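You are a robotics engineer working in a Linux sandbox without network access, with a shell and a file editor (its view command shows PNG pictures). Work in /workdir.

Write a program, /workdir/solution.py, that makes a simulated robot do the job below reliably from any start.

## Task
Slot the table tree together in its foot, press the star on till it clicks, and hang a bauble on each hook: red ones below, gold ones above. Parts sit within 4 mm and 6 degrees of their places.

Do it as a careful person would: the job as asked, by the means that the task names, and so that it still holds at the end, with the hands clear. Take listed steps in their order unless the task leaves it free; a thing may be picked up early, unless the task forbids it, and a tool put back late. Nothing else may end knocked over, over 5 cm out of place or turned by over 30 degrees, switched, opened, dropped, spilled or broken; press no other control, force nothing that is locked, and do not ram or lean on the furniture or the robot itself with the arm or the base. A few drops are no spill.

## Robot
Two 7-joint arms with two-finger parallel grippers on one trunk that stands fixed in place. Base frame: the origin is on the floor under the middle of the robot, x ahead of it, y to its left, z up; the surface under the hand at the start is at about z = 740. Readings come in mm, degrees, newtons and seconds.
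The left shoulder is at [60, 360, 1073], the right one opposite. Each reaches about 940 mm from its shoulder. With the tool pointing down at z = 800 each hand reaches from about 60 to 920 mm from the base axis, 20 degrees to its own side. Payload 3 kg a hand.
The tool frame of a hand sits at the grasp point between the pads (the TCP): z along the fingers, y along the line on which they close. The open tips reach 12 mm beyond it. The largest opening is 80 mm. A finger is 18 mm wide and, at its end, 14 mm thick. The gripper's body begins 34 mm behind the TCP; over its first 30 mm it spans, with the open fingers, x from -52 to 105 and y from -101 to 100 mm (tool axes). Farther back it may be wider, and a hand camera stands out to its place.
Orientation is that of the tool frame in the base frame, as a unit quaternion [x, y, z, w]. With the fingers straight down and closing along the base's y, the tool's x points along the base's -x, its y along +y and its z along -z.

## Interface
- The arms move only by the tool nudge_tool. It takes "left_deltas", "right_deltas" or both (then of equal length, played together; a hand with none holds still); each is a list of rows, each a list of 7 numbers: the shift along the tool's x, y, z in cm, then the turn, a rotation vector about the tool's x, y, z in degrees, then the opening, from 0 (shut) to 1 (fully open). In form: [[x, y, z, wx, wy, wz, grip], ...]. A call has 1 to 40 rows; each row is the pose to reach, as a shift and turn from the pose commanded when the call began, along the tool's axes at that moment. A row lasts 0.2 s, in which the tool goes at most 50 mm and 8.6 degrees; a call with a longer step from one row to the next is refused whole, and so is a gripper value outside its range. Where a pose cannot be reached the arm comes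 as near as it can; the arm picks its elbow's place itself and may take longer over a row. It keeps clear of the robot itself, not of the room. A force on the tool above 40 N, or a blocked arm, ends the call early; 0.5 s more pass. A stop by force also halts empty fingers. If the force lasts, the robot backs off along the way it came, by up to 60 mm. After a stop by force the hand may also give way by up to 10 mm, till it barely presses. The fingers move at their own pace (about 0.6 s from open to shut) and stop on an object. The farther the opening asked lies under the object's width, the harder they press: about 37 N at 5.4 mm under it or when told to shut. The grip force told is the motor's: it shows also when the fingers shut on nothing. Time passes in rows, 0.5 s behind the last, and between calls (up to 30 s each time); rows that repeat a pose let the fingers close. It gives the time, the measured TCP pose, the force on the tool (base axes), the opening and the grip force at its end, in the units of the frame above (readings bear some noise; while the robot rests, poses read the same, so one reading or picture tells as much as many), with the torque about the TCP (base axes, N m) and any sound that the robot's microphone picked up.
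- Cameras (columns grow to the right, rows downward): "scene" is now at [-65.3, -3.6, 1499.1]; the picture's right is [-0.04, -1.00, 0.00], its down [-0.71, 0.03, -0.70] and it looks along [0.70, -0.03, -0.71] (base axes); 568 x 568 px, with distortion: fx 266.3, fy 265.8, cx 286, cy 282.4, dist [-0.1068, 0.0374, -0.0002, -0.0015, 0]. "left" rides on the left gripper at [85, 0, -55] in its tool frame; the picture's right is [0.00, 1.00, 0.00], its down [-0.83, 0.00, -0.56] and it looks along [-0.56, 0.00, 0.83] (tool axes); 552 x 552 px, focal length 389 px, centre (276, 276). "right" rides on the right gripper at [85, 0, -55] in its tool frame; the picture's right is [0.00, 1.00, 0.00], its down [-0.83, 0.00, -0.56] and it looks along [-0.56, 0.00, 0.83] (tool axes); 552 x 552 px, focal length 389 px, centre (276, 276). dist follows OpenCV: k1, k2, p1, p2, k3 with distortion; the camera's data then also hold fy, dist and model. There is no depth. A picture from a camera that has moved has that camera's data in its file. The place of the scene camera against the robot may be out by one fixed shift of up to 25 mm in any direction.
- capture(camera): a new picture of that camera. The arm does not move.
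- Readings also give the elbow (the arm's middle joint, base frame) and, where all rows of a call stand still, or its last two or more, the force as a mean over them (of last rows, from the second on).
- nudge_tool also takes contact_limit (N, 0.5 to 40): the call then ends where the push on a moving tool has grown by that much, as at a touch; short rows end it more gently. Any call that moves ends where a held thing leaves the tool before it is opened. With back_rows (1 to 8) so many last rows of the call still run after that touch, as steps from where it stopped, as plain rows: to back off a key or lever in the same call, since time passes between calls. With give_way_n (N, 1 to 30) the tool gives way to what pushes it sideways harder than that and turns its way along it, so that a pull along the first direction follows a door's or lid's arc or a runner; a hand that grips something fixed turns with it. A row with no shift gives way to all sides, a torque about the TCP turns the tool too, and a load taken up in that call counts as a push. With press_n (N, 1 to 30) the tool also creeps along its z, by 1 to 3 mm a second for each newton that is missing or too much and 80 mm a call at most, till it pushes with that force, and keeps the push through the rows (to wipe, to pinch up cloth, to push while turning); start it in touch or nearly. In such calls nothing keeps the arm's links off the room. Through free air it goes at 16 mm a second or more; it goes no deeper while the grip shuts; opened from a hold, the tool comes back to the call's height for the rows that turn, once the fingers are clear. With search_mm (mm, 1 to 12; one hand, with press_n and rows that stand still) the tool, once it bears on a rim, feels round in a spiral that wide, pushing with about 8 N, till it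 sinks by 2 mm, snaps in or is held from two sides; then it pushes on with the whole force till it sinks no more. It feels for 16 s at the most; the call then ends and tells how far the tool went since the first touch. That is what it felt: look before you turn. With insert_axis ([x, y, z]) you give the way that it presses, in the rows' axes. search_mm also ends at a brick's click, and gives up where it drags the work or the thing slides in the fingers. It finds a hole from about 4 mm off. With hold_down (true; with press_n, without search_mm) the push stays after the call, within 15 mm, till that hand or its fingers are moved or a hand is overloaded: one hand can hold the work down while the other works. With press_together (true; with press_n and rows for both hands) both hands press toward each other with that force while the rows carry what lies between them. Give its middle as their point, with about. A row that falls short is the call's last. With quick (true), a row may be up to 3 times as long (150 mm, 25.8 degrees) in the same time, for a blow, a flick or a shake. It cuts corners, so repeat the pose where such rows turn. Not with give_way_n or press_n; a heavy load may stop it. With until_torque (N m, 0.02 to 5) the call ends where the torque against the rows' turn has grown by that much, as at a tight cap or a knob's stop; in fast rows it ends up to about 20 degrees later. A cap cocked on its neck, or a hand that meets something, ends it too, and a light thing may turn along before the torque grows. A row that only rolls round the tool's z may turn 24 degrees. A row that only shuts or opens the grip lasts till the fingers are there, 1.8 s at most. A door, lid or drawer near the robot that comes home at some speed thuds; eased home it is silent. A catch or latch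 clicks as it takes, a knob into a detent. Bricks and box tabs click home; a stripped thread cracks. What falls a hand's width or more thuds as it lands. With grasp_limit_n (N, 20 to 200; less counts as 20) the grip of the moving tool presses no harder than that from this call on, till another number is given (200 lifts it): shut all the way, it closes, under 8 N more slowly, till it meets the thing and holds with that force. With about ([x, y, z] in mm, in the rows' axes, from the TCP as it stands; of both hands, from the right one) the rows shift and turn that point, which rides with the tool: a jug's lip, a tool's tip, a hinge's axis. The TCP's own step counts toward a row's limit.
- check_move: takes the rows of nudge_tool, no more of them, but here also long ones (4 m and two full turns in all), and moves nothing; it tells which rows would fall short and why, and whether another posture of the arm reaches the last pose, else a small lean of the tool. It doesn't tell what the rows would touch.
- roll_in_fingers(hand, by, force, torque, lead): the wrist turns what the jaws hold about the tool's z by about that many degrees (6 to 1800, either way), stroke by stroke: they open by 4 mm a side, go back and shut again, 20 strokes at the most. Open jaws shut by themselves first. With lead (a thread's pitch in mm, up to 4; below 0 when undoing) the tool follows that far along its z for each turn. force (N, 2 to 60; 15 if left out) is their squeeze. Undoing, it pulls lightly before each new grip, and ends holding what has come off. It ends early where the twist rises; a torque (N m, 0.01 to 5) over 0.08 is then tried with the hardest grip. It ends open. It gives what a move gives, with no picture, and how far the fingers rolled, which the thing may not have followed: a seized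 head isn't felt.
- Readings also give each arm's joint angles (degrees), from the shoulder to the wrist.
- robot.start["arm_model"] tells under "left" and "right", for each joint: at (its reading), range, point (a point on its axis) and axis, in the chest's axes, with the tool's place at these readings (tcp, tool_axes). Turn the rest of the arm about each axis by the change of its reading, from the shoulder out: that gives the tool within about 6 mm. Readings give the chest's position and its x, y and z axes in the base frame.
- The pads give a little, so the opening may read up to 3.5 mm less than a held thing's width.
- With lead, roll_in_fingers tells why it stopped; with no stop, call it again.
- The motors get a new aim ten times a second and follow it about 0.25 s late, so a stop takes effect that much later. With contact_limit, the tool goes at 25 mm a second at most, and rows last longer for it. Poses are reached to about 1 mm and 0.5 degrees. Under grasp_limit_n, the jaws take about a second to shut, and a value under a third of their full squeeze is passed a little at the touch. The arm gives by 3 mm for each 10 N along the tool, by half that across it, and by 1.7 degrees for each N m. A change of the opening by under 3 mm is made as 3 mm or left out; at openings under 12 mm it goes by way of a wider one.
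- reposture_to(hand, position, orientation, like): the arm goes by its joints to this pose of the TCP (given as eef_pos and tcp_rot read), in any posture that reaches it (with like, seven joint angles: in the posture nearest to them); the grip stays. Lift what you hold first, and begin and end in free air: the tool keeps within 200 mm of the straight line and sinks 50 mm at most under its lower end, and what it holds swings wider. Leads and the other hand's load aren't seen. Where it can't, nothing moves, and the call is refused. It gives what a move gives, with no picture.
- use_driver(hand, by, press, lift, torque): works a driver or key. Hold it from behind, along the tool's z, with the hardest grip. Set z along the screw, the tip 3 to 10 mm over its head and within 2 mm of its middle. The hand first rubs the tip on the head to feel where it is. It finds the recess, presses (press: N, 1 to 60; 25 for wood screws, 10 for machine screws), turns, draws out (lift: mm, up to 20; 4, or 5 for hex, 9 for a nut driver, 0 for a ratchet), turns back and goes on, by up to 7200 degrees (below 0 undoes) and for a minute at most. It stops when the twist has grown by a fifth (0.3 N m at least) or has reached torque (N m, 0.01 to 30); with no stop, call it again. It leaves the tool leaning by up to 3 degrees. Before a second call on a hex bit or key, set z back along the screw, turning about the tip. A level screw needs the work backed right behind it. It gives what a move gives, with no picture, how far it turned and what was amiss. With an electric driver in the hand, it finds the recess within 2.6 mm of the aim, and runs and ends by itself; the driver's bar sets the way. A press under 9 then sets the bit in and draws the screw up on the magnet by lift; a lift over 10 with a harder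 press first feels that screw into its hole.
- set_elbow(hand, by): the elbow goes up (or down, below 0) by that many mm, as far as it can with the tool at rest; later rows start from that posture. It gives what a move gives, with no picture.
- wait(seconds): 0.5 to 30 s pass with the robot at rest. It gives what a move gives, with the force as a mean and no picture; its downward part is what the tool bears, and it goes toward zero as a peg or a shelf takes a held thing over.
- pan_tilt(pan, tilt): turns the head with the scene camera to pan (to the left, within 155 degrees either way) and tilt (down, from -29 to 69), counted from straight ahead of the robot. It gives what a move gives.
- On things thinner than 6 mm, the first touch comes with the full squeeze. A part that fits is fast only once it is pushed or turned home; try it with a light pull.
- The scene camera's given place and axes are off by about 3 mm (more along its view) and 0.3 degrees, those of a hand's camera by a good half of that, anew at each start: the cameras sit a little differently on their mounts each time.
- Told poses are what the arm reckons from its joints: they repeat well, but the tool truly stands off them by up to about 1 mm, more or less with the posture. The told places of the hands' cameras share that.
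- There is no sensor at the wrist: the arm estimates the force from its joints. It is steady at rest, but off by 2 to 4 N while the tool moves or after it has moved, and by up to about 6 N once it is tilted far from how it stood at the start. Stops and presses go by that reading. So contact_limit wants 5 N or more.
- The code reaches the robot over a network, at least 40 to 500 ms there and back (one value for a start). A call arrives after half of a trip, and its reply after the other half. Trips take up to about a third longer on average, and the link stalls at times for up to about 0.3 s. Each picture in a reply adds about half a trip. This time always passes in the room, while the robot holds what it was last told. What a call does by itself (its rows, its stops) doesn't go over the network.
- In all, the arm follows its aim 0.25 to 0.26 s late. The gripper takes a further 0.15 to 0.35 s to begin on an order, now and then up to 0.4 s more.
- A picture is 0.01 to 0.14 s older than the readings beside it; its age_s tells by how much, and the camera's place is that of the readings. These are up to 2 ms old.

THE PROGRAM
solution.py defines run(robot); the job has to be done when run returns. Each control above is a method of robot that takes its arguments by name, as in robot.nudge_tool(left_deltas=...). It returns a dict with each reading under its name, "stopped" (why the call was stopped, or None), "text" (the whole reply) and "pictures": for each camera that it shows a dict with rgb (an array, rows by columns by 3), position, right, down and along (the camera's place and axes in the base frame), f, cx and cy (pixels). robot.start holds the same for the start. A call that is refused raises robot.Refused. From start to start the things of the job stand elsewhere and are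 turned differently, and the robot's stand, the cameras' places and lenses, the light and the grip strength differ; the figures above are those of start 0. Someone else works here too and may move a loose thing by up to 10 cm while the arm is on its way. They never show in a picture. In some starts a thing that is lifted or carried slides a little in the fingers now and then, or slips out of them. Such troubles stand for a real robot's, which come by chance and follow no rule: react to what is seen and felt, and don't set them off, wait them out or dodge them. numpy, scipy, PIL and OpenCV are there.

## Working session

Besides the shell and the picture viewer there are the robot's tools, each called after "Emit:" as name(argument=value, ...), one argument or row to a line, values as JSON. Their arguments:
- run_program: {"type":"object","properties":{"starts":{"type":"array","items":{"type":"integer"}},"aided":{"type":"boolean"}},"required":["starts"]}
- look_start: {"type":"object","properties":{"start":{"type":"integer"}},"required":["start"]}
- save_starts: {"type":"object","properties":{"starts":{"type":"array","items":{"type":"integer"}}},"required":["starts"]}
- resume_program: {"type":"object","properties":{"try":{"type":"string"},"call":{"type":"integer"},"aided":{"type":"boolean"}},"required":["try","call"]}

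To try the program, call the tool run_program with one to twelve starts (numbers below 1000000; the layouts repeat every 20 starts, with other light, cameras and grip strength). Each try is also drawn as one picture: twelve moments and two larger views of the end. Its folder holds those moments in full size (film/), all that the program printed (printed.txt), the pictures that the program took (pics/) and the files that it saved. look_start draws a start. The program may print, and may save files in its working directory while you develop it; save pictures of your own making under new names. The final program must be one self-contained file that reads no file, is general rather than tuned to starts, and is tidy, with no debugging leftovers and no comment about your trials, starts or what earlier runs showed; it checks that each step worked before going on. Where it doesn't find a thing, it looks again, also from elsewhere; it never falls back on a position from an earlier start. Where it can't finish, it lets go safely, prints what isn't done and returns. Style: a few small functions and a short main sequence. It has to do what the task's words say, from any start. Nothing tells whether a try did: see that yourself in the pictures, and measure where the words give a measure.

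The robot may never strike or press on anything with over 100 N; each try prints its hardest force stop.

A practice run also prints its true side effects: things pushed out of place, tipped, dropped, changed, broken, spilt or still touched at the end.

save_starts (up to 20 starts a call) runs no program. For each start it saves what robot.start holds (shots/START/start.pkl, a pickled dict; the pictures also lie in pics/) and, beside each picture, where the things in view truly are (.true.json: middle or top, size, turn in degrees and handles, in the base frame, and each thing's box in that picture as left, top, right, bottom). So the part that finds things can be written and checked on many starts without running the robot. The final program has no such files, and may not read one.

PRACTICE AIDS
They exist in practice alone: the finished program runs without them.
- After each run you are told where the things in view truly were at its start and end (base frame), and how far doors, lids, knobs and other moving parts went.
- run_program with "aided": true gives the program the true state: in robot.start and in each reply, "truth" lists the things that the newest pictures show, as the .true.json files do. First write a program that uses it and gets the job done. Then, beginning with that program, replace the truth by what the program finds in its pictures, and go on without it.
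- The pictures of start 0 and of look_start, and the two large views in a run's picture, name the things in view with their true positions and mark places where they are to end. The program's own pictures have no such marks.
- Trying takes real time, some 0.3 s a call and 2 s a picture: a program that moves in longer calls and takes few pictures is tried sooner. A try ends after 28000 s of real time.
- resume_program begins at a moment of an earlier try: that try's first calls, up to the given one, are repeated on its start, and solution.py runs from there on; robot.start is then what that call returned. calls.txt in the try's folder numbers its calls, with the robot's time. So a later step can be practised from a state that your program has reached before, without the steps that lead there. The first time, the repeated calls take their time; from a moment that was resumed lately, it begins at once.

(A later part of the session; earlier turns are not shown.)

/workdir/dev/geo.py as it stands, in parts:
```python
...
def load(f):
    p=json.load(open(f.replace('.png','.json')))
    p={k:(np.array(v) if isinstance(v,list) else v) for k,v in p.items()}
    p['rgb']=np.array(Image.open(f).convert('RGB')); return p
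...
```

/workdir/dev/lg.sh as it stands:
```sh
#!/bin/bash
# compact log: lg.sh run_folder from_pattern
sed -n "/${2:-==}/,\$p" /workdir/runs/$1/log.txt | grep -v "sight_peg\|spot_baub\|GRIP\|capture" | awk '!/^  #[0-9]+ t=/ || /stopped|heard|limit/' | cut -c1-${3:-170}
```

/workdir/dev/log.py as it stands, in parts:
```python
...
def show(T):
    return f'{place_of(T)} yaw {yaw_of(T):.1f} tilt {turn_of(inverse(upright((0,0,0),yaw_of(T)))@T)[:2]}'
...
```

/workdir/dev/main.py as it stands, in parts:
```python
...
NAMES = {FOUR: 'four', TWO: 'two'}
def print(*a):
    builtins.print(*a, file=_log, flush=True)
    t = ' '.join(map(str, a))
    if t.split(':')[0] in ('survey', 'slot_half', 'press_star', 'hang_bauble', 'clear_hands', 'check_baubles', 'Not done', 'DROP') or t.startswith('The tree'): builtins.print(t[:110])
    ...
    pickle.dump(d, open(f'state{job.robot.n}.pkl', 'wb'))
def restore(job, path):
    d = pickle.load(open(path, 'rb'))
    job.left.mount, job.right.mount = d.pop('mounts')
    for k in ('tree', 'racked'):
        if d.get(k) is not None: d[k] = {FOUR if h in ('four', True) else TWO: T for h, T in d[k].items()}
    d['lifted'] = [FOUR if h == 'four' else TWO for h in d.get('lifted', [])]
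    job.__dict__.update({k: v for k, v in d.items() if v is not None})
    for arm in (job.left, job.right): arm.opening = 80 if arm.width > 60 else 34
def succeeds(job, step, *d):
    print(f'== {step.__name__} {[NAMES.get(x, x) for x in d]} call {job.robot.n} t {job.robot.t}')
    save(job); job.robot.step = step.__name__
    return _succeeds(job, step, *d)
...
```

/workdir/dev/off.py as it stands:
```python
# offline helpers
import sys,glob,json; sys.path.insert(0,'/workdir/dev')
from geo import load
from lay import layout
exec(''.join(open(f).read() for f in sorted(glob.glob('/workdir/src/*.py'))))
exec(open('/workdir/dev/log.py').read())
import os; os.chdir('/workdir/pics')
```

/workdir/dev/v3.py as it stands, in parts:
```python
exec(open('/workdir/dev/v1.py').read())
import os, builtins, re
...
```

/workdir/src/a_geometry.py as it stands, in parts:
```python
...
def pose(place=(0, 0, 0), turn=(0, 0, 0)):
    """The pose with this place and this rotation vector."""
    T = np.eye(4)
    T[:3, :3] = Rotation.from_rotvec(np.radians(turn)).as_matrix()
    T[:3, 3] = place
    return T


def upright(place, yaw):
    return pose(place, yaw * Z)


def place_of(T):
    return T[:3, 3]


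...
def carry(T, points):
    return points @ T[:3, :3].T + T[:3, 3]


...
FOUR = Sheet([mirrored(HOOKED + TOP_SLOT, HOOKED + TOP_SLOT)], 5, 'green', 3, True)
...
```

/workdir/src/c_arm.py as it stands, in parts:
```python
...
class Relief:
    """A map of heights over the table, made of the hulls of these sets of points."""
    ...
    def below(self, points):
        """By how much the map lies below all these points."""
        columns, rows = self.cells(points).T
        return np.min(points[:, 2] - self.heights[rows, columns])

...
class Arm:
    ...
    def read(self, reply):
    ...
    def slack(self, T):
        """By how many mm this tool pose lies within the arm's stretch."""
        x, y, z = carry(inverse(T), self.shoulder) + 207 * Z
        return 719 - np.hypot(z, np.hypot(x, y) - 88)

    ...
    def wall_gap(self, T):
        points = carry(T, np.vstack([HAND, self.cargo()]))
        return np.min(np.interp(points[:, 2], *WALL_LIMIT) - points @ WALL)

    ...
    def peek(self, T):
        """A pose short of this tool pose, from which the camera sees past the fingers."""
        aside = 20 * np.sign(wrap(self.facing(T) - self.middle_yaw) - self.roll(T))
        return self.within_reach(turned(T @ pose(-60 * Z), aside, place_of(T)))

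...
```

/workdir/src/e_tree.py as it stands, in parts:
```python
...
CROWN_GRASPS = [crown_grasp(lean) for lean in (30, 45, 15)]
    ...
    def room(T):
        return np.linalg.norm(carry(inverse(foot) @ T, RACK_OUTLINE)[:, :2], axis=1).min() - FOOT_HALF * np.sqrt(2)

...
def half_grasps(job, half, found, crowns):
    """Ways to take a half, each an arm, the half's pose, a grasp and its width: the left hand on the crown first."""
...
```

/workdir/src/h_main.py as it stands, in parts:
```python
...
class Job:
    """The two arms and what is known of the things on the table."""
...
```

Emit:
run_program(
  starts=[20,22,23,24,26,27],
  aided=true,
)

```text
start 20: the program ran to its end; ended at 380 s after 204 calls; force stops 0; side effects: none; picture: runs/040_start20/film.png
truly, at the start (base frame, mm): tree foot middle [730.0, -47.0, 750.0], turned -164.0 degrees; four-hook tree half middle [837.0, 201.0, 844.0], turned -131.0 degrees; two-hook tree half middle [791.0, 270.0, 850.0], turned -131.0 degrees; hanging bauble middle [489.0, -112.0, 776.0], turned -122.0 degrees; hanging bauble middle [508.0, -194.0, 776.0], turned -122.0 degrees; hanging bauble middle [457.0, -162.0, 776.0], turned -122.0 degrees; hanging bauble middle [540.0, -143.0, 776.0], turned -122.0 degrees; hanging bauble middle [426.0, -213.0, 776.0], turned -122.0 degrees; hanging bauble middle [477.0, -245.0, 776.0], turned -122.0 degrees; tree star middle [559.0, -226.0, 785.0], turned 148.0 degrees; bauble board middle [508.0, -194.0, 751.0], turned -122.0 degrees; tree board middle [818.0, 240.0, 748.0], turned -131.0 degrees
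truly, at the end (base frame, mm): tree foot middle [731.0, -48.0, 750.0], turned -164.0 degrees; four-hook tree half middle [731.0, -49.0, 846.0], turned -164.0 degrees; two-hook tree half middle [733.0, -59.0, 852.0], turned -74.0 degrees; hanging bauble middle [489.0, -112.0, 776.0], turned -122.0 degrees; hanging bauble middle [508.0, -194.0, 776.0], turned -122.0 degrees; hanging bauble middle [457.0, -162.0, 776.0], turned -122.0 degrees; hanging bauble middle [540.0, -143.0, 776.0], turned -122.0 degrees; hanging bauble middle [426.0, -213.0, 776.0], turned -122.0 degrees; hanging bauble middle [477.0, -245.0, 776.0], turned -122.0 degrees; tree star middle [559.0, -226.0, 785.0], turned 148.0 degrees; bauble board middle [508.0, -194.0, 751.0], turned -122.0 degrees
DROP: slot_half call 103 from [770.9 253.8 881.7]
slot_half: the held thing left the tool
halves done

start 22: the program ran to its end; ended at 195 s after 125 calls; force stops 0; side effects: none; picture: runs/040_start22/film.png
truly, at the start (base frame, mm): tree foot middle [706.0, 0.0, 750.0], turned -141.0 degrees; four-hook tree half middle [789.0, 175.0, 844.0], turned -149.0 degrees; two-hook tree half middle [766.0, 254.0, 850.0], turned -149.0 degrees; hanging bauble middle [485.0, -49.0, 776.0], turned -129.0 degrees; hanging bauble middle [493.0, -134.0, 776.0], turned -129.0 degrees; hanging bauble middle [447.0, -96.0, 776.0], turned -129.0 degrees; hanging bauble middle [531.0, -88.0, 776.0], turned -129.0 degrees; hanging bauble middle [408.0, -142.0, 776.0], turned -129.0 degrees; hanging bauble middle [455.0, -180.0, 776.0], turned -129.0 degrees; tree star middle [539.0, -172.0, 785.0], turned 141.0 degrees; bauble board middle [493.0, -134.0, 751.0], turned -129.0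 degrees; tree board middle [782.0, 217.0, 748.0], turned -149.0 degrees
truly, at the end (base frame, mm): tree foot middle [706.0, 0.0, 750.0], turned -141.0 degrees; four-hook tree half middle [836.0, 66.0, 752.0], turned -148.0 degrees; two-hook tree half middle [766.0, 254.0, 850.0], turned -149.0 degrees; hanging bauble middle [485.0, -49.0, 776.0], turned -129.0 degrees; hanging bauble middle [493.0, -134.0, 776.0], turned -129.0 degrees; hanging bauble middle [447.0, -96.0, 776.0], turned -129.0 degrees; hanging bauble middle [531.0, -88.0, 776.0], turned -129.0 degrees; hanging bauble middle [408.0, -142.0, 776.0], turned -129.0 degrees; hanging bauble middle [455.0, -180.0, 776.0], turned -129.0 degrees; tree star middle [539.0, -172.0, 785.0], turned 141.0 degrees; bauble board middle [493.0, -134.0, 751.0], turned -129.0 degrees
DROP: slot_half call 58 from [767.6 153.3 860. ]
slot_half: the held thing left the tool
slot_half: the hands do not get at the half
slot_half: the hands do not get at the half
slot_half: the hands do not get at the half
Not done: stand the four-hook half in the foot, slot the two-hook half in, press the star on, hang a red baubl

start 23: the program ran to its end; ended at 243 s after 166 calls; force stops 0; side effects: none; picture: runs/040_start23/film.png
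truly, at the start (base frame, mm): tree foot middle [754.0, 6.0, 750.0], turned -130.0 degrees; four-hook tree half middle [846.0, 214.0, 844.0], turned -116.0 degrees; two-hook tree half middle [784.0, 268.0, 850.0], turned -116.0 degrees; hanging bauble middle [422.0, -43.0, 776.0], turned -119.0 degrees; hanging bauble middle [445.0, -125.0, 776.0], turned -119.0 degrees; hanging bauble middle [393.0, -95.0, 776.0], turned -119.0 degrees; hanging bauble middle [474.0, -73.0, 776.0], turned -119.0 degrees; hanging bauble middle [363.0, -148.0, 776.0], turned -119.0 degrees; hanging bauble middle [415.0, -177.0, 776.0], turned -119.0 degrees; tree star middle [497.0, -155.0, 785.0], turned 151.0 degrees; bauble board middle [445.0, -125.0, 751.0], turned -119.0 degrees
truly, at the end (base frame, mm): tree foot middle [754.0, 6.0, 750.0], turned -130.0 degrees; four-hook tree half middle [754.0, 6.0, 846.0], turned -130.0 degrees; two-hook tree half middle [746.0, 13.0, 852.0], turned 139.0 degrees; hanging bauble middle [422.0, -43.0, 776.0], turned -119.0 degrees; hanging bauble middle [445.0, -125.0, 776.0], turned -119.0 degrees; hanging bauble middle [393.0, -95.0, 776.0], turned -119.0 degrees; hanging bauble middle [474.0, -73.0, 776.0], turned -119.0 degrees; hanging bauble middle [363.0, -148.0, 776.0], turned -119.0 degrees; hanging bauble middle [415.0, -177.0, 776.0], turned -119.0 degrees; tree star middle [497.0, -155.0, 785.0], turned 151.0 degrees; bauble board middle [445.0, -125.0, 751.0], turned -119.0 degrees
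DROP: slot_half call 103 from [754.9 243.4 903.2]
slot_half: the held thing left the tool
halves done

start 24: the program ran to its end; ended at 264 s after 196 calls; force stops 0; side effects: none; picture: runs/040_start24/film.png
truly, at the start (base frame, mm): tree foot middle [722.0, 8.0, 750.0], turned -146.0 degrees; four-hook tree half middle [858.0, 118.0, 844.0], turned -167.0 degrees; two-hook tree half middle [861.0, 201.0, 850.0], turned -167.0 degrees; hanging bauble middle [605.0, -95.0, 776.0], turned -154.0 degrees; hanging bauble middle [577.0, -175.0, 776.0], turned -154.0 degrees; hanging bauble middle [551.0, -121.0, 776.0], turned -154.0 degrees; hanging bauble middle [631.0, -149.0, 776.0], turned -154.0 degrees; hanging bauble middle [497.0, -147.0, 776.0], turned -154.0 degrees; hanging bauble middle [523.0, -201.0, 776.0], turned -154.0 degrees; tree star middle [604.0, -229.0, 785.0], turned 116.0 degrees; bauble board middle [577.0, -175.0, 751.0], turned -154.0 degrees
truly, at the end (base frame, mm): tree foot middle [722.0, 7.0, 750.0], turned -146.0 degrees; four-hook tree half middle [722.0, 7.0, 846.0], turned -146.0 degrees; two-hook tree half middle [860.0, 206.0, 850.0], turned -167.0 degrees; hanging bauble middle [605.0, -95.0, 776.0], turned -154.0 degrees; hanging bauble middle [577.0, -175.0, 776.0], turned -154.0 degrees; hanging bauble middle [551.0, -121.0, 776.0], turned -154.0 degrees; hanging bauble middle [631.0, -149.0, 776.0], turned -154.0 degrees; hanging bauble middle [497.0, -147.0, 776.0], turned -154.0 degrees; hanging bauble middle [523.0, -201.0, 776.0], turned -154.0 degrees; tree star middle [604.0, -229.0, 785.0], turned 116.0 degrees; bauble board middle [577.0, -175.0, 751.0], turned -154.0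 degrees
DROP: slot_half call 102 from [871.3 203.2 765.2]
slot_half: the held thing left the tool
slot_half: the tree half is nowhere to be seen
slot_half: the tree half is nowhere to be seen
slot_half: the tree half is nowhere to be seen
Not done: slot the two-hook half in, press the star on, hang a red bauble on the far side, hang a gold bauble

start 26: the program ran to its end; ended at 370 s after 243 calls; force stops 0; side effects: none; picture: runs/040_start26/film.png
truly, at the start (base frame, mm): tree foot middle [709.0, -24.0, 750.0], turned -155.0 degrees; four-hook tree half middle [835.0, 122.0, 844.0], turned -165.0 degrees; two-hook tree half middle [835.0, 205.0, 850.0], turned -165.0 degrees; hanging bauble middle [515.0, -54.0, 776.0], turned -120.0 degrees; hanging bauble middle [538.0, -136.0, 776.0], turned -120.0 degrees; hanging bauble middle [486.0, -107.0, 776.0], turned -120.0 degrees; hanging bauble middle [567.0, -84.0, 776.0], turned -120.0 degrees; hanging bauble middle [456.0, -159.0, 776.0], turned -120.0 degrees; hanging bauble middle [508.0, -188.0, 776.0], turned -120.0 degrees; tree star middle [590.0, -166.0, 785.0], turned 150.0 degrees; bauble board middle [538.0, -136.0, 751.0], turned -120.0 degrees; tree board middle [840.0, 165.0, 748.0], turned -165.0 degrees
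truly, at the end (base frame, mm): tree foot middle [709.0, -24.0, 750.0], turned -155.0 degrees; four-hook tree half middle [710.0, -24.0, 846.0], turned -155.0 degrees; two-hook tree half middle [714.0, -33.0, 852.0], turned -65.0 degrees; hanging bauble middle [515.0, -54.0, 776.0], turned -120.0 degrees; hanging bauble middle [538.0, -136.0, 776.0], turned -120.0 degrees; hanging bauble middle [486.0, -107.0, 776.0], turned -120.0 degrees; hanging bauble middle [567.0, -84.0, 776.0], turned -120.0 degrees; hanging bauble middle [456.0, -159.0, 776.0], turned -120.0 degrees; hanging bauble middle [508.0, -188.0, 776.0], turned -120.0 degrees; tree star middle [590.0, -166.0, 785.0], turned 150.0 degrees; bauble board middle [538.0, -136.0, 751.0], turned -120.0 degrees
DROP: slot_half call 102 from [844.6 207.  768.6]
slot_half: the held thing left the tool
slot_half: the tree half is nowhere to be seen
halves done

start 27: the program ran to its end; ended at 547 s after 278 calls; force stops 0; side effects: none; picture: runs/040_start27/film.png
truly, at the start (base frame, mm): tree foot middle [677.0, 4.0, 750.0], turned -114.0 degrees; four-hook tree half middle [930.0, 73.0, 844.0], turned -146.0 degrees; two-hook tree half middle [904.0, 152.0, 850.0], turned -146.0 degrees; hanging bauble middle [525.0, -77.0, 776.0], turned -118.0 degrees; hanging bauble middle [549.0, -158.0, 776.0], turned -118.0 degrees; hanging bauble middle [496.0, -130.0, 776.0], turned -118.0 degrees; hanging bauble middle [577.0, -105.0, 776.0], turned -118.0 degrees; hanging bauble middle [468.0, -182.0, 776.0], turned -118.0 degrees; hanging bauble middle [521.0, -211.0, 776.0], turned -118.0 degrees; tree star middle [602.0, -187.0, 785.0], turned 152.0 degrees; bauble board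 middle [549.0, -158.0, 751.0], turned -118.0 degrees
truly, at the end (base frame, mm): tree foot middle [677.0, 4.0, 750.0], turned -114.0 degrees; four-hook tree half middle [677.0, 4.0, 846.0], turned -114.0 degrees; two-hook tree half middle [667.0, 8.0, 852.0], turned 157.0 degrees; hanging bauble middle [525.0, -77.0, 776.0], turned -118.0 degrees; hanging bauble middle [549.0, -158.0, 776.0], turned -118.0 degrees; hanging bauble middle [496.0, -130.0, 776.0], turned -118.0 degrees; hanging bauble middle [577.0, -105.0, 776.0], turned -118.0 degrees; hanging bauble middle [468.0, -182.0, 776.0], turned -118.0 degrees; hanging bauble middle [521.0, -211.0, 776.0], turned -118.0 degrees; tree star middle [602.0, -187.0, 785.0], turned 152.0 degrees; bauble board middle [549.0, -158.0, 751.0], turned -118.0 degrees
DROP: slot_half call 152 from [880.2 145.3 882.3]
slot_half: the held thing left the tool
slot_half: it is no longer where it was seen
halves done
```

```bash
cd /workdir && for s in 20 22 24 26 27; do echo "--- $s"; dev/lg.sh 040_start$s "DROP" 175 | grep -v "inspect_half green n=1 share=0.[0-5]\|fit_halves\|limit': 15\|limit': 7" | head -24; done
```

```text
--- 20
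DROP: slot_half call 103 from [770.9 253.8 881.7]
slot_half: the held thing left the tool
  #115 reposture left 190.2 [65.8, -0.4, -27.4, 117.7, -0.3, 62.6, 18.5] None
  spot_anyhow 0.31 [984.1 322.8 768.3] yaw -66.7 tilt [65.4 -5.8]
  spot_anyhow 0.21 [984.3 310.7 766.7] yaw 104.6 tilt [-63.3  -4.9]
  spot_anyhow 0.72 [781.4 259.5 756.9] yaw 50.0 tilt [9.8 8.9]
  spot_anyhow 0.72 [781.4 259.8 756.1] yaw 50.0 tilt [10.1  9. ]
  fit17 take green n=1 share=0.61 [781.  259.9 756. ] yaw 50.0 tilt [10.1  9. ]
  #138 t=225.1 l 8 {'contact_limit': 10} p=[810.0, 246.7, 929.5] F=[0.8, -1.8, 1.2] w=31.9 q=[47, 61, -54, 71, 25, 63, 48] 
  #154 t=259.5 r 27 {'contact_limit': 10} p=[482.2, 6.9, 1018.9] F=[2.9, -2.1, 0.4] w=32.2 q=[124, -83, -95, 137, 34, 24, -118] 
  #168 t=298.2 l 27 {'contact_limit': 10} p=[492.3, 116.8, 1138.9] F=[-2.5, 2.4, 2.0] w=31.9 q=[114, 33, -115, 128, 79, 102, -39] 
  fit18 <genexpr> green n=1 share=0.85 [634.3   8.6 964.1] yaw 149.9 tilt [-0.1 -0.4]
  fit19 <genexpr> green n=1 share=0.09 [661.3  -8.7 975.8] yaw 149.9 tilt [-0.2  9.6]
  fit20 <genexpr> green n=1 share=0.09 [608.1  23.5 971.9] yaw 149.9 tilt [-0.1 -9.1]
  fit21 <genexpr> green n=1 share=0.85 [634.3   8.6 964.1] yaw 149.9 tilt [-0.1 -0.4]
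  fit22 <genexpr> green n=1 share=0.13 [663.2  -8.6 959.2] yaw 149.9 tilt [-0.2  8.8]
  fit23 <genexpr> green n=1 share=0.10 [604.5  22.8 954.3] yaw 149.9 tilt [ -0.2 -10.4]
  fit24 <genexpr> green n=1 share=0.33 [634.3   8.8 943.5] yaw 149.9 tilt [-0.2 -0.4]
  fit25 <genexpr> green n=1 share=0.10 [663.2  -8.7 954.6] yaw 149.9 tilt [-0.2 10.1]
  fit26 <genexpr> green n=1 share=0.10 [606.2  23.6 936.2] yaw 150.0 tilt [-0.2 -8.2]
  #202 reposture left 376.2 [61.2, -0.3, -22.9, 117.4, 0.1, 63.0, 18.3] None
== press_star [] call 204 t 379.7
--- 22
DROP: slot_half call 58 from [767.6 153.3 860. ]
slot_half: the held thing left the tool
  #70 reposture left 101.0 [57.4, -0.2, -19.1, 117.4, 0.1, 62.9, 18.1] None
  spot_anyhow 0.75 [782.3 150.8 763. ] yaw 31.8 tilt [95.5 -0. ]
  spot_anyhow 0.74 [782.9 150.9 762.3] yaw 31.7 tilt [95.3  0.1]
slot_half: the hands do not get at the half
  #91 reposture left 136.9 [71.5, -0.4, -33.1, 117.5, -0.2, 62.9, 18.3] None
  spot_anyhow 0.74 [782.6 150.9 762.5] yaw -148.3 tilt [-95.4   0. ]
  spot_anyhow 0.73 [783.5 150.6 761.4] yaw -148.4 tilt [-95.2  -0.1]
slot_half: the hands do not get at the half
  #112 reposture left 172.5 [95.0, -0.1, -56.6, 117.2, -0.2, 63.3, 18.3] None
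  spot_anyhow 0.74 [780.7 151.5 765.2] yaw -148.1 tilt [-95.7   0.2]
  spot_anyhow 0.74 [782.9 150.9 762.7] yaw 31.7 tilt [95.4  0. ]
slot_half: the hands do not get at the half
== clear_hands [] call 123 t 186.8
Not done: stand the four-hook half in the foot, slot the two-hook half in, press the star on, hang a red bauble on the far side, hang a gold bauble on the far side, hang a red
--- 24
DROP: slot_half call 102 from [871.3 203.2 765.2]
slot_half: the held thing left the tool
  #114 reposture left 157.1 [60.5, -0.4, -22.1, 117.5, -0.3, 62.8, 18.3] None
  spot_anyhow 0.33 [779.1 226.5 803.1] yaw -50.6 tilt [-33.9  52.4]
  spot_anyhow 0.23 [983.9 211.  835.7] yaw -93.8 tilt [75.4 -8.3]
slot_half: the tree half is nowhere to be seen
  #144 reposture left 197.1 [63.6, -0.3, -25.1, 117.6, -0.4, 62.6, 18.7] None
  spot_anyhow 0.31 [765.3 227.6 813.6] yaw -50.0 tilt [-34.1  53.8]
  spot_anyhow 0.42 [802.2 232.7 897. ] yaw -93.1 tilt [-107.3   -9.7]
slot_half: the tree half is nowhere to be seen
  #174 reposture left 236.7 [67.7, -0.1, -29.3, 117.3, -0.1, 63.1, 18.5] None
  spot_anyhow 0.32 [782.1 225.9 799.7] yaw -50.6 tilt [-33.7  51.9]
  spot_anyhow 0.27 [766.  205.8 864.3] yaw -94.1 tilt [-99.4  -0.9]
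slot_half: the tree half is nowhere to be seen
== clear_hands [] call 194 t 260.4
Not done: slot the two-hook half in, press the star on, hang a red bauble on the far side, hang a gold bauble on the far side, hang a red bauble on the left side, hang a gold 
--- 26
DROP: slot_half call 102 from [844.6 207.  768.6]
slot_half: the held thing left the tool
  #114 reposture left 150.3 [63.8, -0.2, -25.6, 117.3, 0.3, 63.0, 18.1] None
  spot_anyhow 0.28 [860.9 203.9 763.2] yaw -162.0 tilt [ 9.8 18.2]
  spot_anyhow 0.28 [934.8 197.9 767.2] yaw 83.7 tilt [ 92.4 -21.7]
slot_half: the tree half is nowhere to be seen
  #144 reposture left 189.5 [68.3, -0.2, -30.1, 117.3, -0.1, 63.2, 18.2] None
  spot_anyhow 0.29 [762.4 231.  796.7] yaw -59.5 tilt [-37.7  51.9]
  spot_anyhow 0.52 [759.4 224.1 793.9] yaw -36.2 tilt [-20.5  49.9]
  spot_anyhow 0.68 [845.1 207.7 743.1] yaw 15.2 tilt [-0.2 -0.1]
  fit17 take green n=1 share=0.56 [845.  207.8 742.8] yaw 15.2 tilt [-0.2 -0.1]
  #173 t=227.4 l 8 {'contact_limit': 10} p=[826.1, 202.8, 918.7] F=[0.8, -1.0, -0.2] w=32.1 q=[54, 58, -52, 88, 46, 30, 7] 
  #189 t=257.7 r 27 {'contact_limit': 10} p=[482.5, 6.7, 1018.9] F=[-1.9, -0.3, 1.2] w=32.1 q=[124, -82, -95, 137, 36, 24, -119] 
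  #203 t=293.2 l 28 {'contact_limit': 10} p=[492.7, 117.0, 1138.8] F=[4.3, 1.2, -0.3] w=31.9 q=[113, 34, -115, 128, 80, 102, -39] 
  fit18 <genexpr> green n=1 share=0.83 [612.5  30.5 967.3] yaw 150.2 tilt [0.3 0.2]
  fit19 <genexpr> green n=1 share=0.08 [639.8  16.  976.8] yaw 150.3 tilt [ 0.4 10.9]
  fit20 <genexpr> green n=1 share=0.07 [581.2  47.1 964.8] yaw 150.2 tilt [  0.3 -12.2]
  fit21 <genexpr> green n=1 share=0.83 [612.5  30.6 967.3] yaw 150.2 tilt [0.3 0.2]
  fit22 <genexpr> green n=1 share=0.12 [641.5  13.8 962.2] yaw 150.3 tilt [0.3 9.3]
  fit23 <genexpr> green n=1 share=0.08 [584.   46.1 956.6] yaw 150.2 tilt [ 0.3 -9.8]
  fit24 <genexpr> green n=1 share=0.30 [613.   28.9 943. ] yaw 150.3 tilt [0.2 1.4]
  fit25 <genexpr> green n=1 share=0.09 [640.4  14.  954.4] yaw 150.3 tilt [ 0.3 10.5]
  fit26 <genexpr> green n=1 share=0.11 [584.4  46.1 936.5] yaw 150.2 tilt [ 0.3 -7.4]
  #241 reposture left 366.8 [37.8, -0.2, 0.5, 117.4, 0.4, 62.9, 18.3] None
--- 27
DROP: slot_half call 152 from [880.2 145.3 882.3]
slot_half: the held thing left the tool
  #164 reposture left 307.8 [48.3, -0.3, -9.9, 117.6, 0.0, 62.8, 18.4] None
  spot_anyhow 0.66 [900.4 149.  746.1] yaw 22.7 tilt [1.6 1.9]
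  spot_anyhow 0.72 [887.6 153.7 757.8] yaw 23.9 tilt [-0.  -0.1]
  fit18 take green n=1 share=0.00 [887.6 153.7 757.8] yaw 23.9 tilt [-0.  -0.1]
slot_half: it is no longer where it was seen
  #195 reposture left 361.7 [52.4, -0.2, -13.9, 117.4, -0.3, 62.8, 18.6] None
  spot_anyhow 0.73 [896.3 150.6 750.5] yaw -157.2 tilt [-0.9 -1.1]
  spot_anyhow 0.85 [887.5 154.  757.6] yaw -156.1 tilt [0.1 0.1]
  fit19 take green n=1 share=0.70 [887.4 153.9 757.7] yaw -156.1 tilt [0.1 0.1]
  #218 t=397.1 l 9 {'contact_limit': 10} p=[843.0, 134.6, 886.4] F=[-0.4, -1.1, 3.7] w=31.6 q=[46, 60, -40, 75, 19, 33, 39] 
  #229 t=430.2 r 27 {'contact_limit': 10} p=[471.7, 50.2, 1137.3] F=[0.1, 0.8, 0.3] w=32.2 q=[108, -22, -59, 136, 53, 12, -96] 
  #242 t=466.4 l 27 {'contact_limit': 10} p=[476.2, 114.3, 1145.2] F=[0.2, -0.3, -0.2] w=31.8 q=[94, -60, -66, 144, -18, 37, -62] 
  fit20 <genexpr> green n=1 share=0.97 [579.5  60.4 968.2] yaw 149.7 tilt [-0.4 -0.3]
  fit21 <genexpr> green n=1 share=0.11 [608.7  45.  980.3] yaw 149.5 tilt [-0.7 10. ]
  fit22 <genexpr> green n=1 share=0.09 [553.4  77.2 966.1] yaw 149.6 tilt [-0.7 -8.9]
  fit23 <genexpr> green n=1 share=0.97 [579.5  60.4 968.2] yaw 149.7 tilt [-0.4 -0.3]
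  fit24 <genexpr> green n=1 share=0.09 [612.7  43.5 962.6] yaw 149.5 tilt [-0.7 11.1]
  fit25 <genexpr> green n=1 share=0.12 [554.1  78.6 960.1] yaw 149.6 tilt [-0.6 -9.2]
  fit26 <genexpr> green n=1 share=0.31 [579.8  60.8 945.3] yaw 149.6 tilt [-0.8 -0.1]
  fit27 <genexpr> green n=1 share=0.09 [611.1  44.7 956.8] yaw 149.5 tilt [-0.7 11.7]
  fit28 <genexpr> green n=1 share=0.12 [552.5  78.4 939.4] yaw 149.6 tilt [-0.7 -8. ]
  #276 reposture left 542.9 [46.8, -0.2, -8.4, 117.5, -0.4, 62.8, 18.6] None
```

```bash
cd /workdir && cat > dev/fake.py <<'E'
exec(open('/workdir/dev/v1.py').read())
import builtins, os; P=builtins.print
_m=open('/workdir/dev/main.py').read()
exec(_m[_m.index('NAMES ='):_m.index('def print')]+_m[_m.index('def restore'):_m.index('def succeeds')])
class Fake:
    start=pickle.load(open('/workdir/shots/0/start.pkl','rb'))
def job_of(run, n):
    job=Job(Fake()); restore(job, f'/workdir/runs/{run}/state{n}.pkl'); return job
E
cat > dev/v4.py <<'E'
exec(open('/workdir/dev/fake.py').read())
P(os.listdir('/workdir/runs/040_start22'))
job=job_of('040_start22',123)
found=upright((782.9,150.9,762.5),31.7)@pose(turn=95.3*X)
relief=job.relief(); points=carry(found,FOUR.points); outline=Relief([points]); P(relief.below(points), show(job.rack))
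for arm,T,g,w in half_grasps(job,FOUR,found,CROWN_GRASPS):
    if w==44 and arm is job.left:
        s=T@g; P(s[:3,2].round(2), s[:3,0].round(1), place_of(s), 'room',round(relief.room(s,60),1),'slack',round(arm.slack(s)),'peek',round(relief.room(arm.peek(s),60)),round(outline.room(arm.peek(s),60)),'wall',round(arm.wall_gap(s)))
E
python dev/v4.py | cut -c1-150 | head -30; grep check runs/040_start22/log.txt | tail -3
```

```text
['log.txt', 'film', 'state123.pkl', 'state0.pkl', 'calls.txt', 'solution.py', 'printed.txt', 'state40.pkl', 'pics', 'film.png']
2.9540207401213365 [782.1 217.4 744.7] yaw -148.6 tilt [0. 0.]
[-0.2  0.3 -0.9] [-0.5  0.8  0.3] [808.9 108.8 762.8] room 8.4 slack -48 peek 78 95 wall 104
[-0.2  0.4 -0.9] [-0.5  0.8  0.4] [809.1 108.4 762.6] room 7.9 slack -64 peek 81 98 wall 83
[-0.3  0.4 -0.9] [-0.5  0.7  0.5] [809.3 108.1 762.4] room 7.5 slack -80 peek 86 103 wall 64
[-0.3  0.5 -0.8] [ 0.4 -0.7 -0.6] [809.5 107.8 762.1] room -2.4 slack -96 peek 91 76 wall 47
[-0.3  0.6 -0.8] [ 0.4 -0.6 -0.6] [809.7 107.5 761.9] room -12.4 slack -112 peek 90 70 wall 30
[-0.4  0.6 -0.7] [-0.4  0.6  0.7] [809.9 107.2 761.6] room 6.0 slack -128 peek 22 117 wall 16
[-0.4  0.6 -0.7] [ 0.4 -0.6 -0.7] [809.9 107.2 761.6] room -22.3 slack -128 peek 22 85 wall 16
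[-0.4  0.7 -0.6] [-0.3  0.5  0.8] [810.  107.  761.3] room 2.3 slack -144 peek 15 120 wall 2
[-0.4  0.7 -0.6] [ 0.3 -0.5 -0.8] [810.  107.  761.3] room -31.9 slack -144 peek 15 81 wall 2
[-0.4  0.7 -0.6] [-0.3  0.5  0.8] [810.2 106.7 760.9] room -1.6 slack -159 peek 60 117 wall -9
[-0.4  0.7 -0.6] [ 0.3 -0.5 -0.8] [810.2 106.7 760.9] room -41.1 slack -159 peek 60 75 wall -9
[-0.5  0.7 -0.5] [ 0.3 -0.4 -0.9] [810.3 106.5 760.5] room -49.9 slack -173 peek 63 69 wall -18
[-0.5  0.7 -0.5] [-0.3  0.4  0.9] [810.3 106.5 760.5] room -5.4 slack -173 peek 63 114 wall -18
[-0.5  0.8 -0.4] [ 0.2 -0.4 -0.9] [810.4 106.4 760.2] room -58.2 slack -187 peek 64 64 wall -26
[-0.5  0.8 -0.4] [-0.2  0.4  0.9] [810.4 106.4 760.2] room -10.9 slack -187 peek 111 111 wall -26
[-0.5  0.8 -0.3] [-0.2  0.3  0.9] [810.5 106.2 759.8] room -16.7 slack -200 peek 107 107 wall -31
[-0.5  0.8 -0.3] [ 0.2 -0.3 -0.9] [810.5 106.2 759.8] room -65.9 slack -200 peek 57 57 wall -31
[-0.5  0.8 -0.2] [-0.1  0.2  1. ] [810.6 106.1 759.3] room -22.3 slack -213 peek 103 103 wall -35
[-0.5  0.8 -0.2] [ 0.1 -0.2 -1. ] [810.6 106.1 759.3] room -73.0 slack -213 peek 52 52 wall -35
[-0.5  0.8 -0.2] [-0.1  0.1  1. ] [810.6 106.  758.9] room -27.6 slack -224 peek 99 99 wall -36
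[-0.5  0.8 -0.2] [ 0.1 -0.1 -1. ] [810.6 106.  758.9] room -79.5 slack -224 peek 47 47 wall -36
[-0.5  0.8 -0.1] [ 0.  -0.1 -1. ] [810.6 106.  758.5] room -85.2 slack -235 peek 43 43 wall -36
[-0.5  0.8 -0.1] [-0.   0.1  1. ] [810.6 106.  758.5] room -32.6 slack -235 peek 96 96 wall -36
[-0.5  0.8  0. ] [ 0. -0.  1.] [810.6 106.  758. ] room -37.4 slack -244 peek 79 78 wall -34
[-0.5  0.8  0. ] [-0.  0. -1.] [810.6 106.  758. ] room -90.4 slack -244 peek 38 38 wall -34
[-0.5  0.8  0.1] [ 0.  -0.1  1. ] [810.6 106.  757.6] room -52.3 slack -252 peek 55 54 wall -36
[-0.5  0.8  0.1] [-0.   0.1 -1. ] [810.6 106.  757.6] room -97.8 slack -252 peek 31 31 wall -36
[-0.5  0.8  0.2] [ 0.1 -0.2  1. ] [810.6 106.1 757.2] room -75.8 slack -258 peek 32 52 wall -36
```

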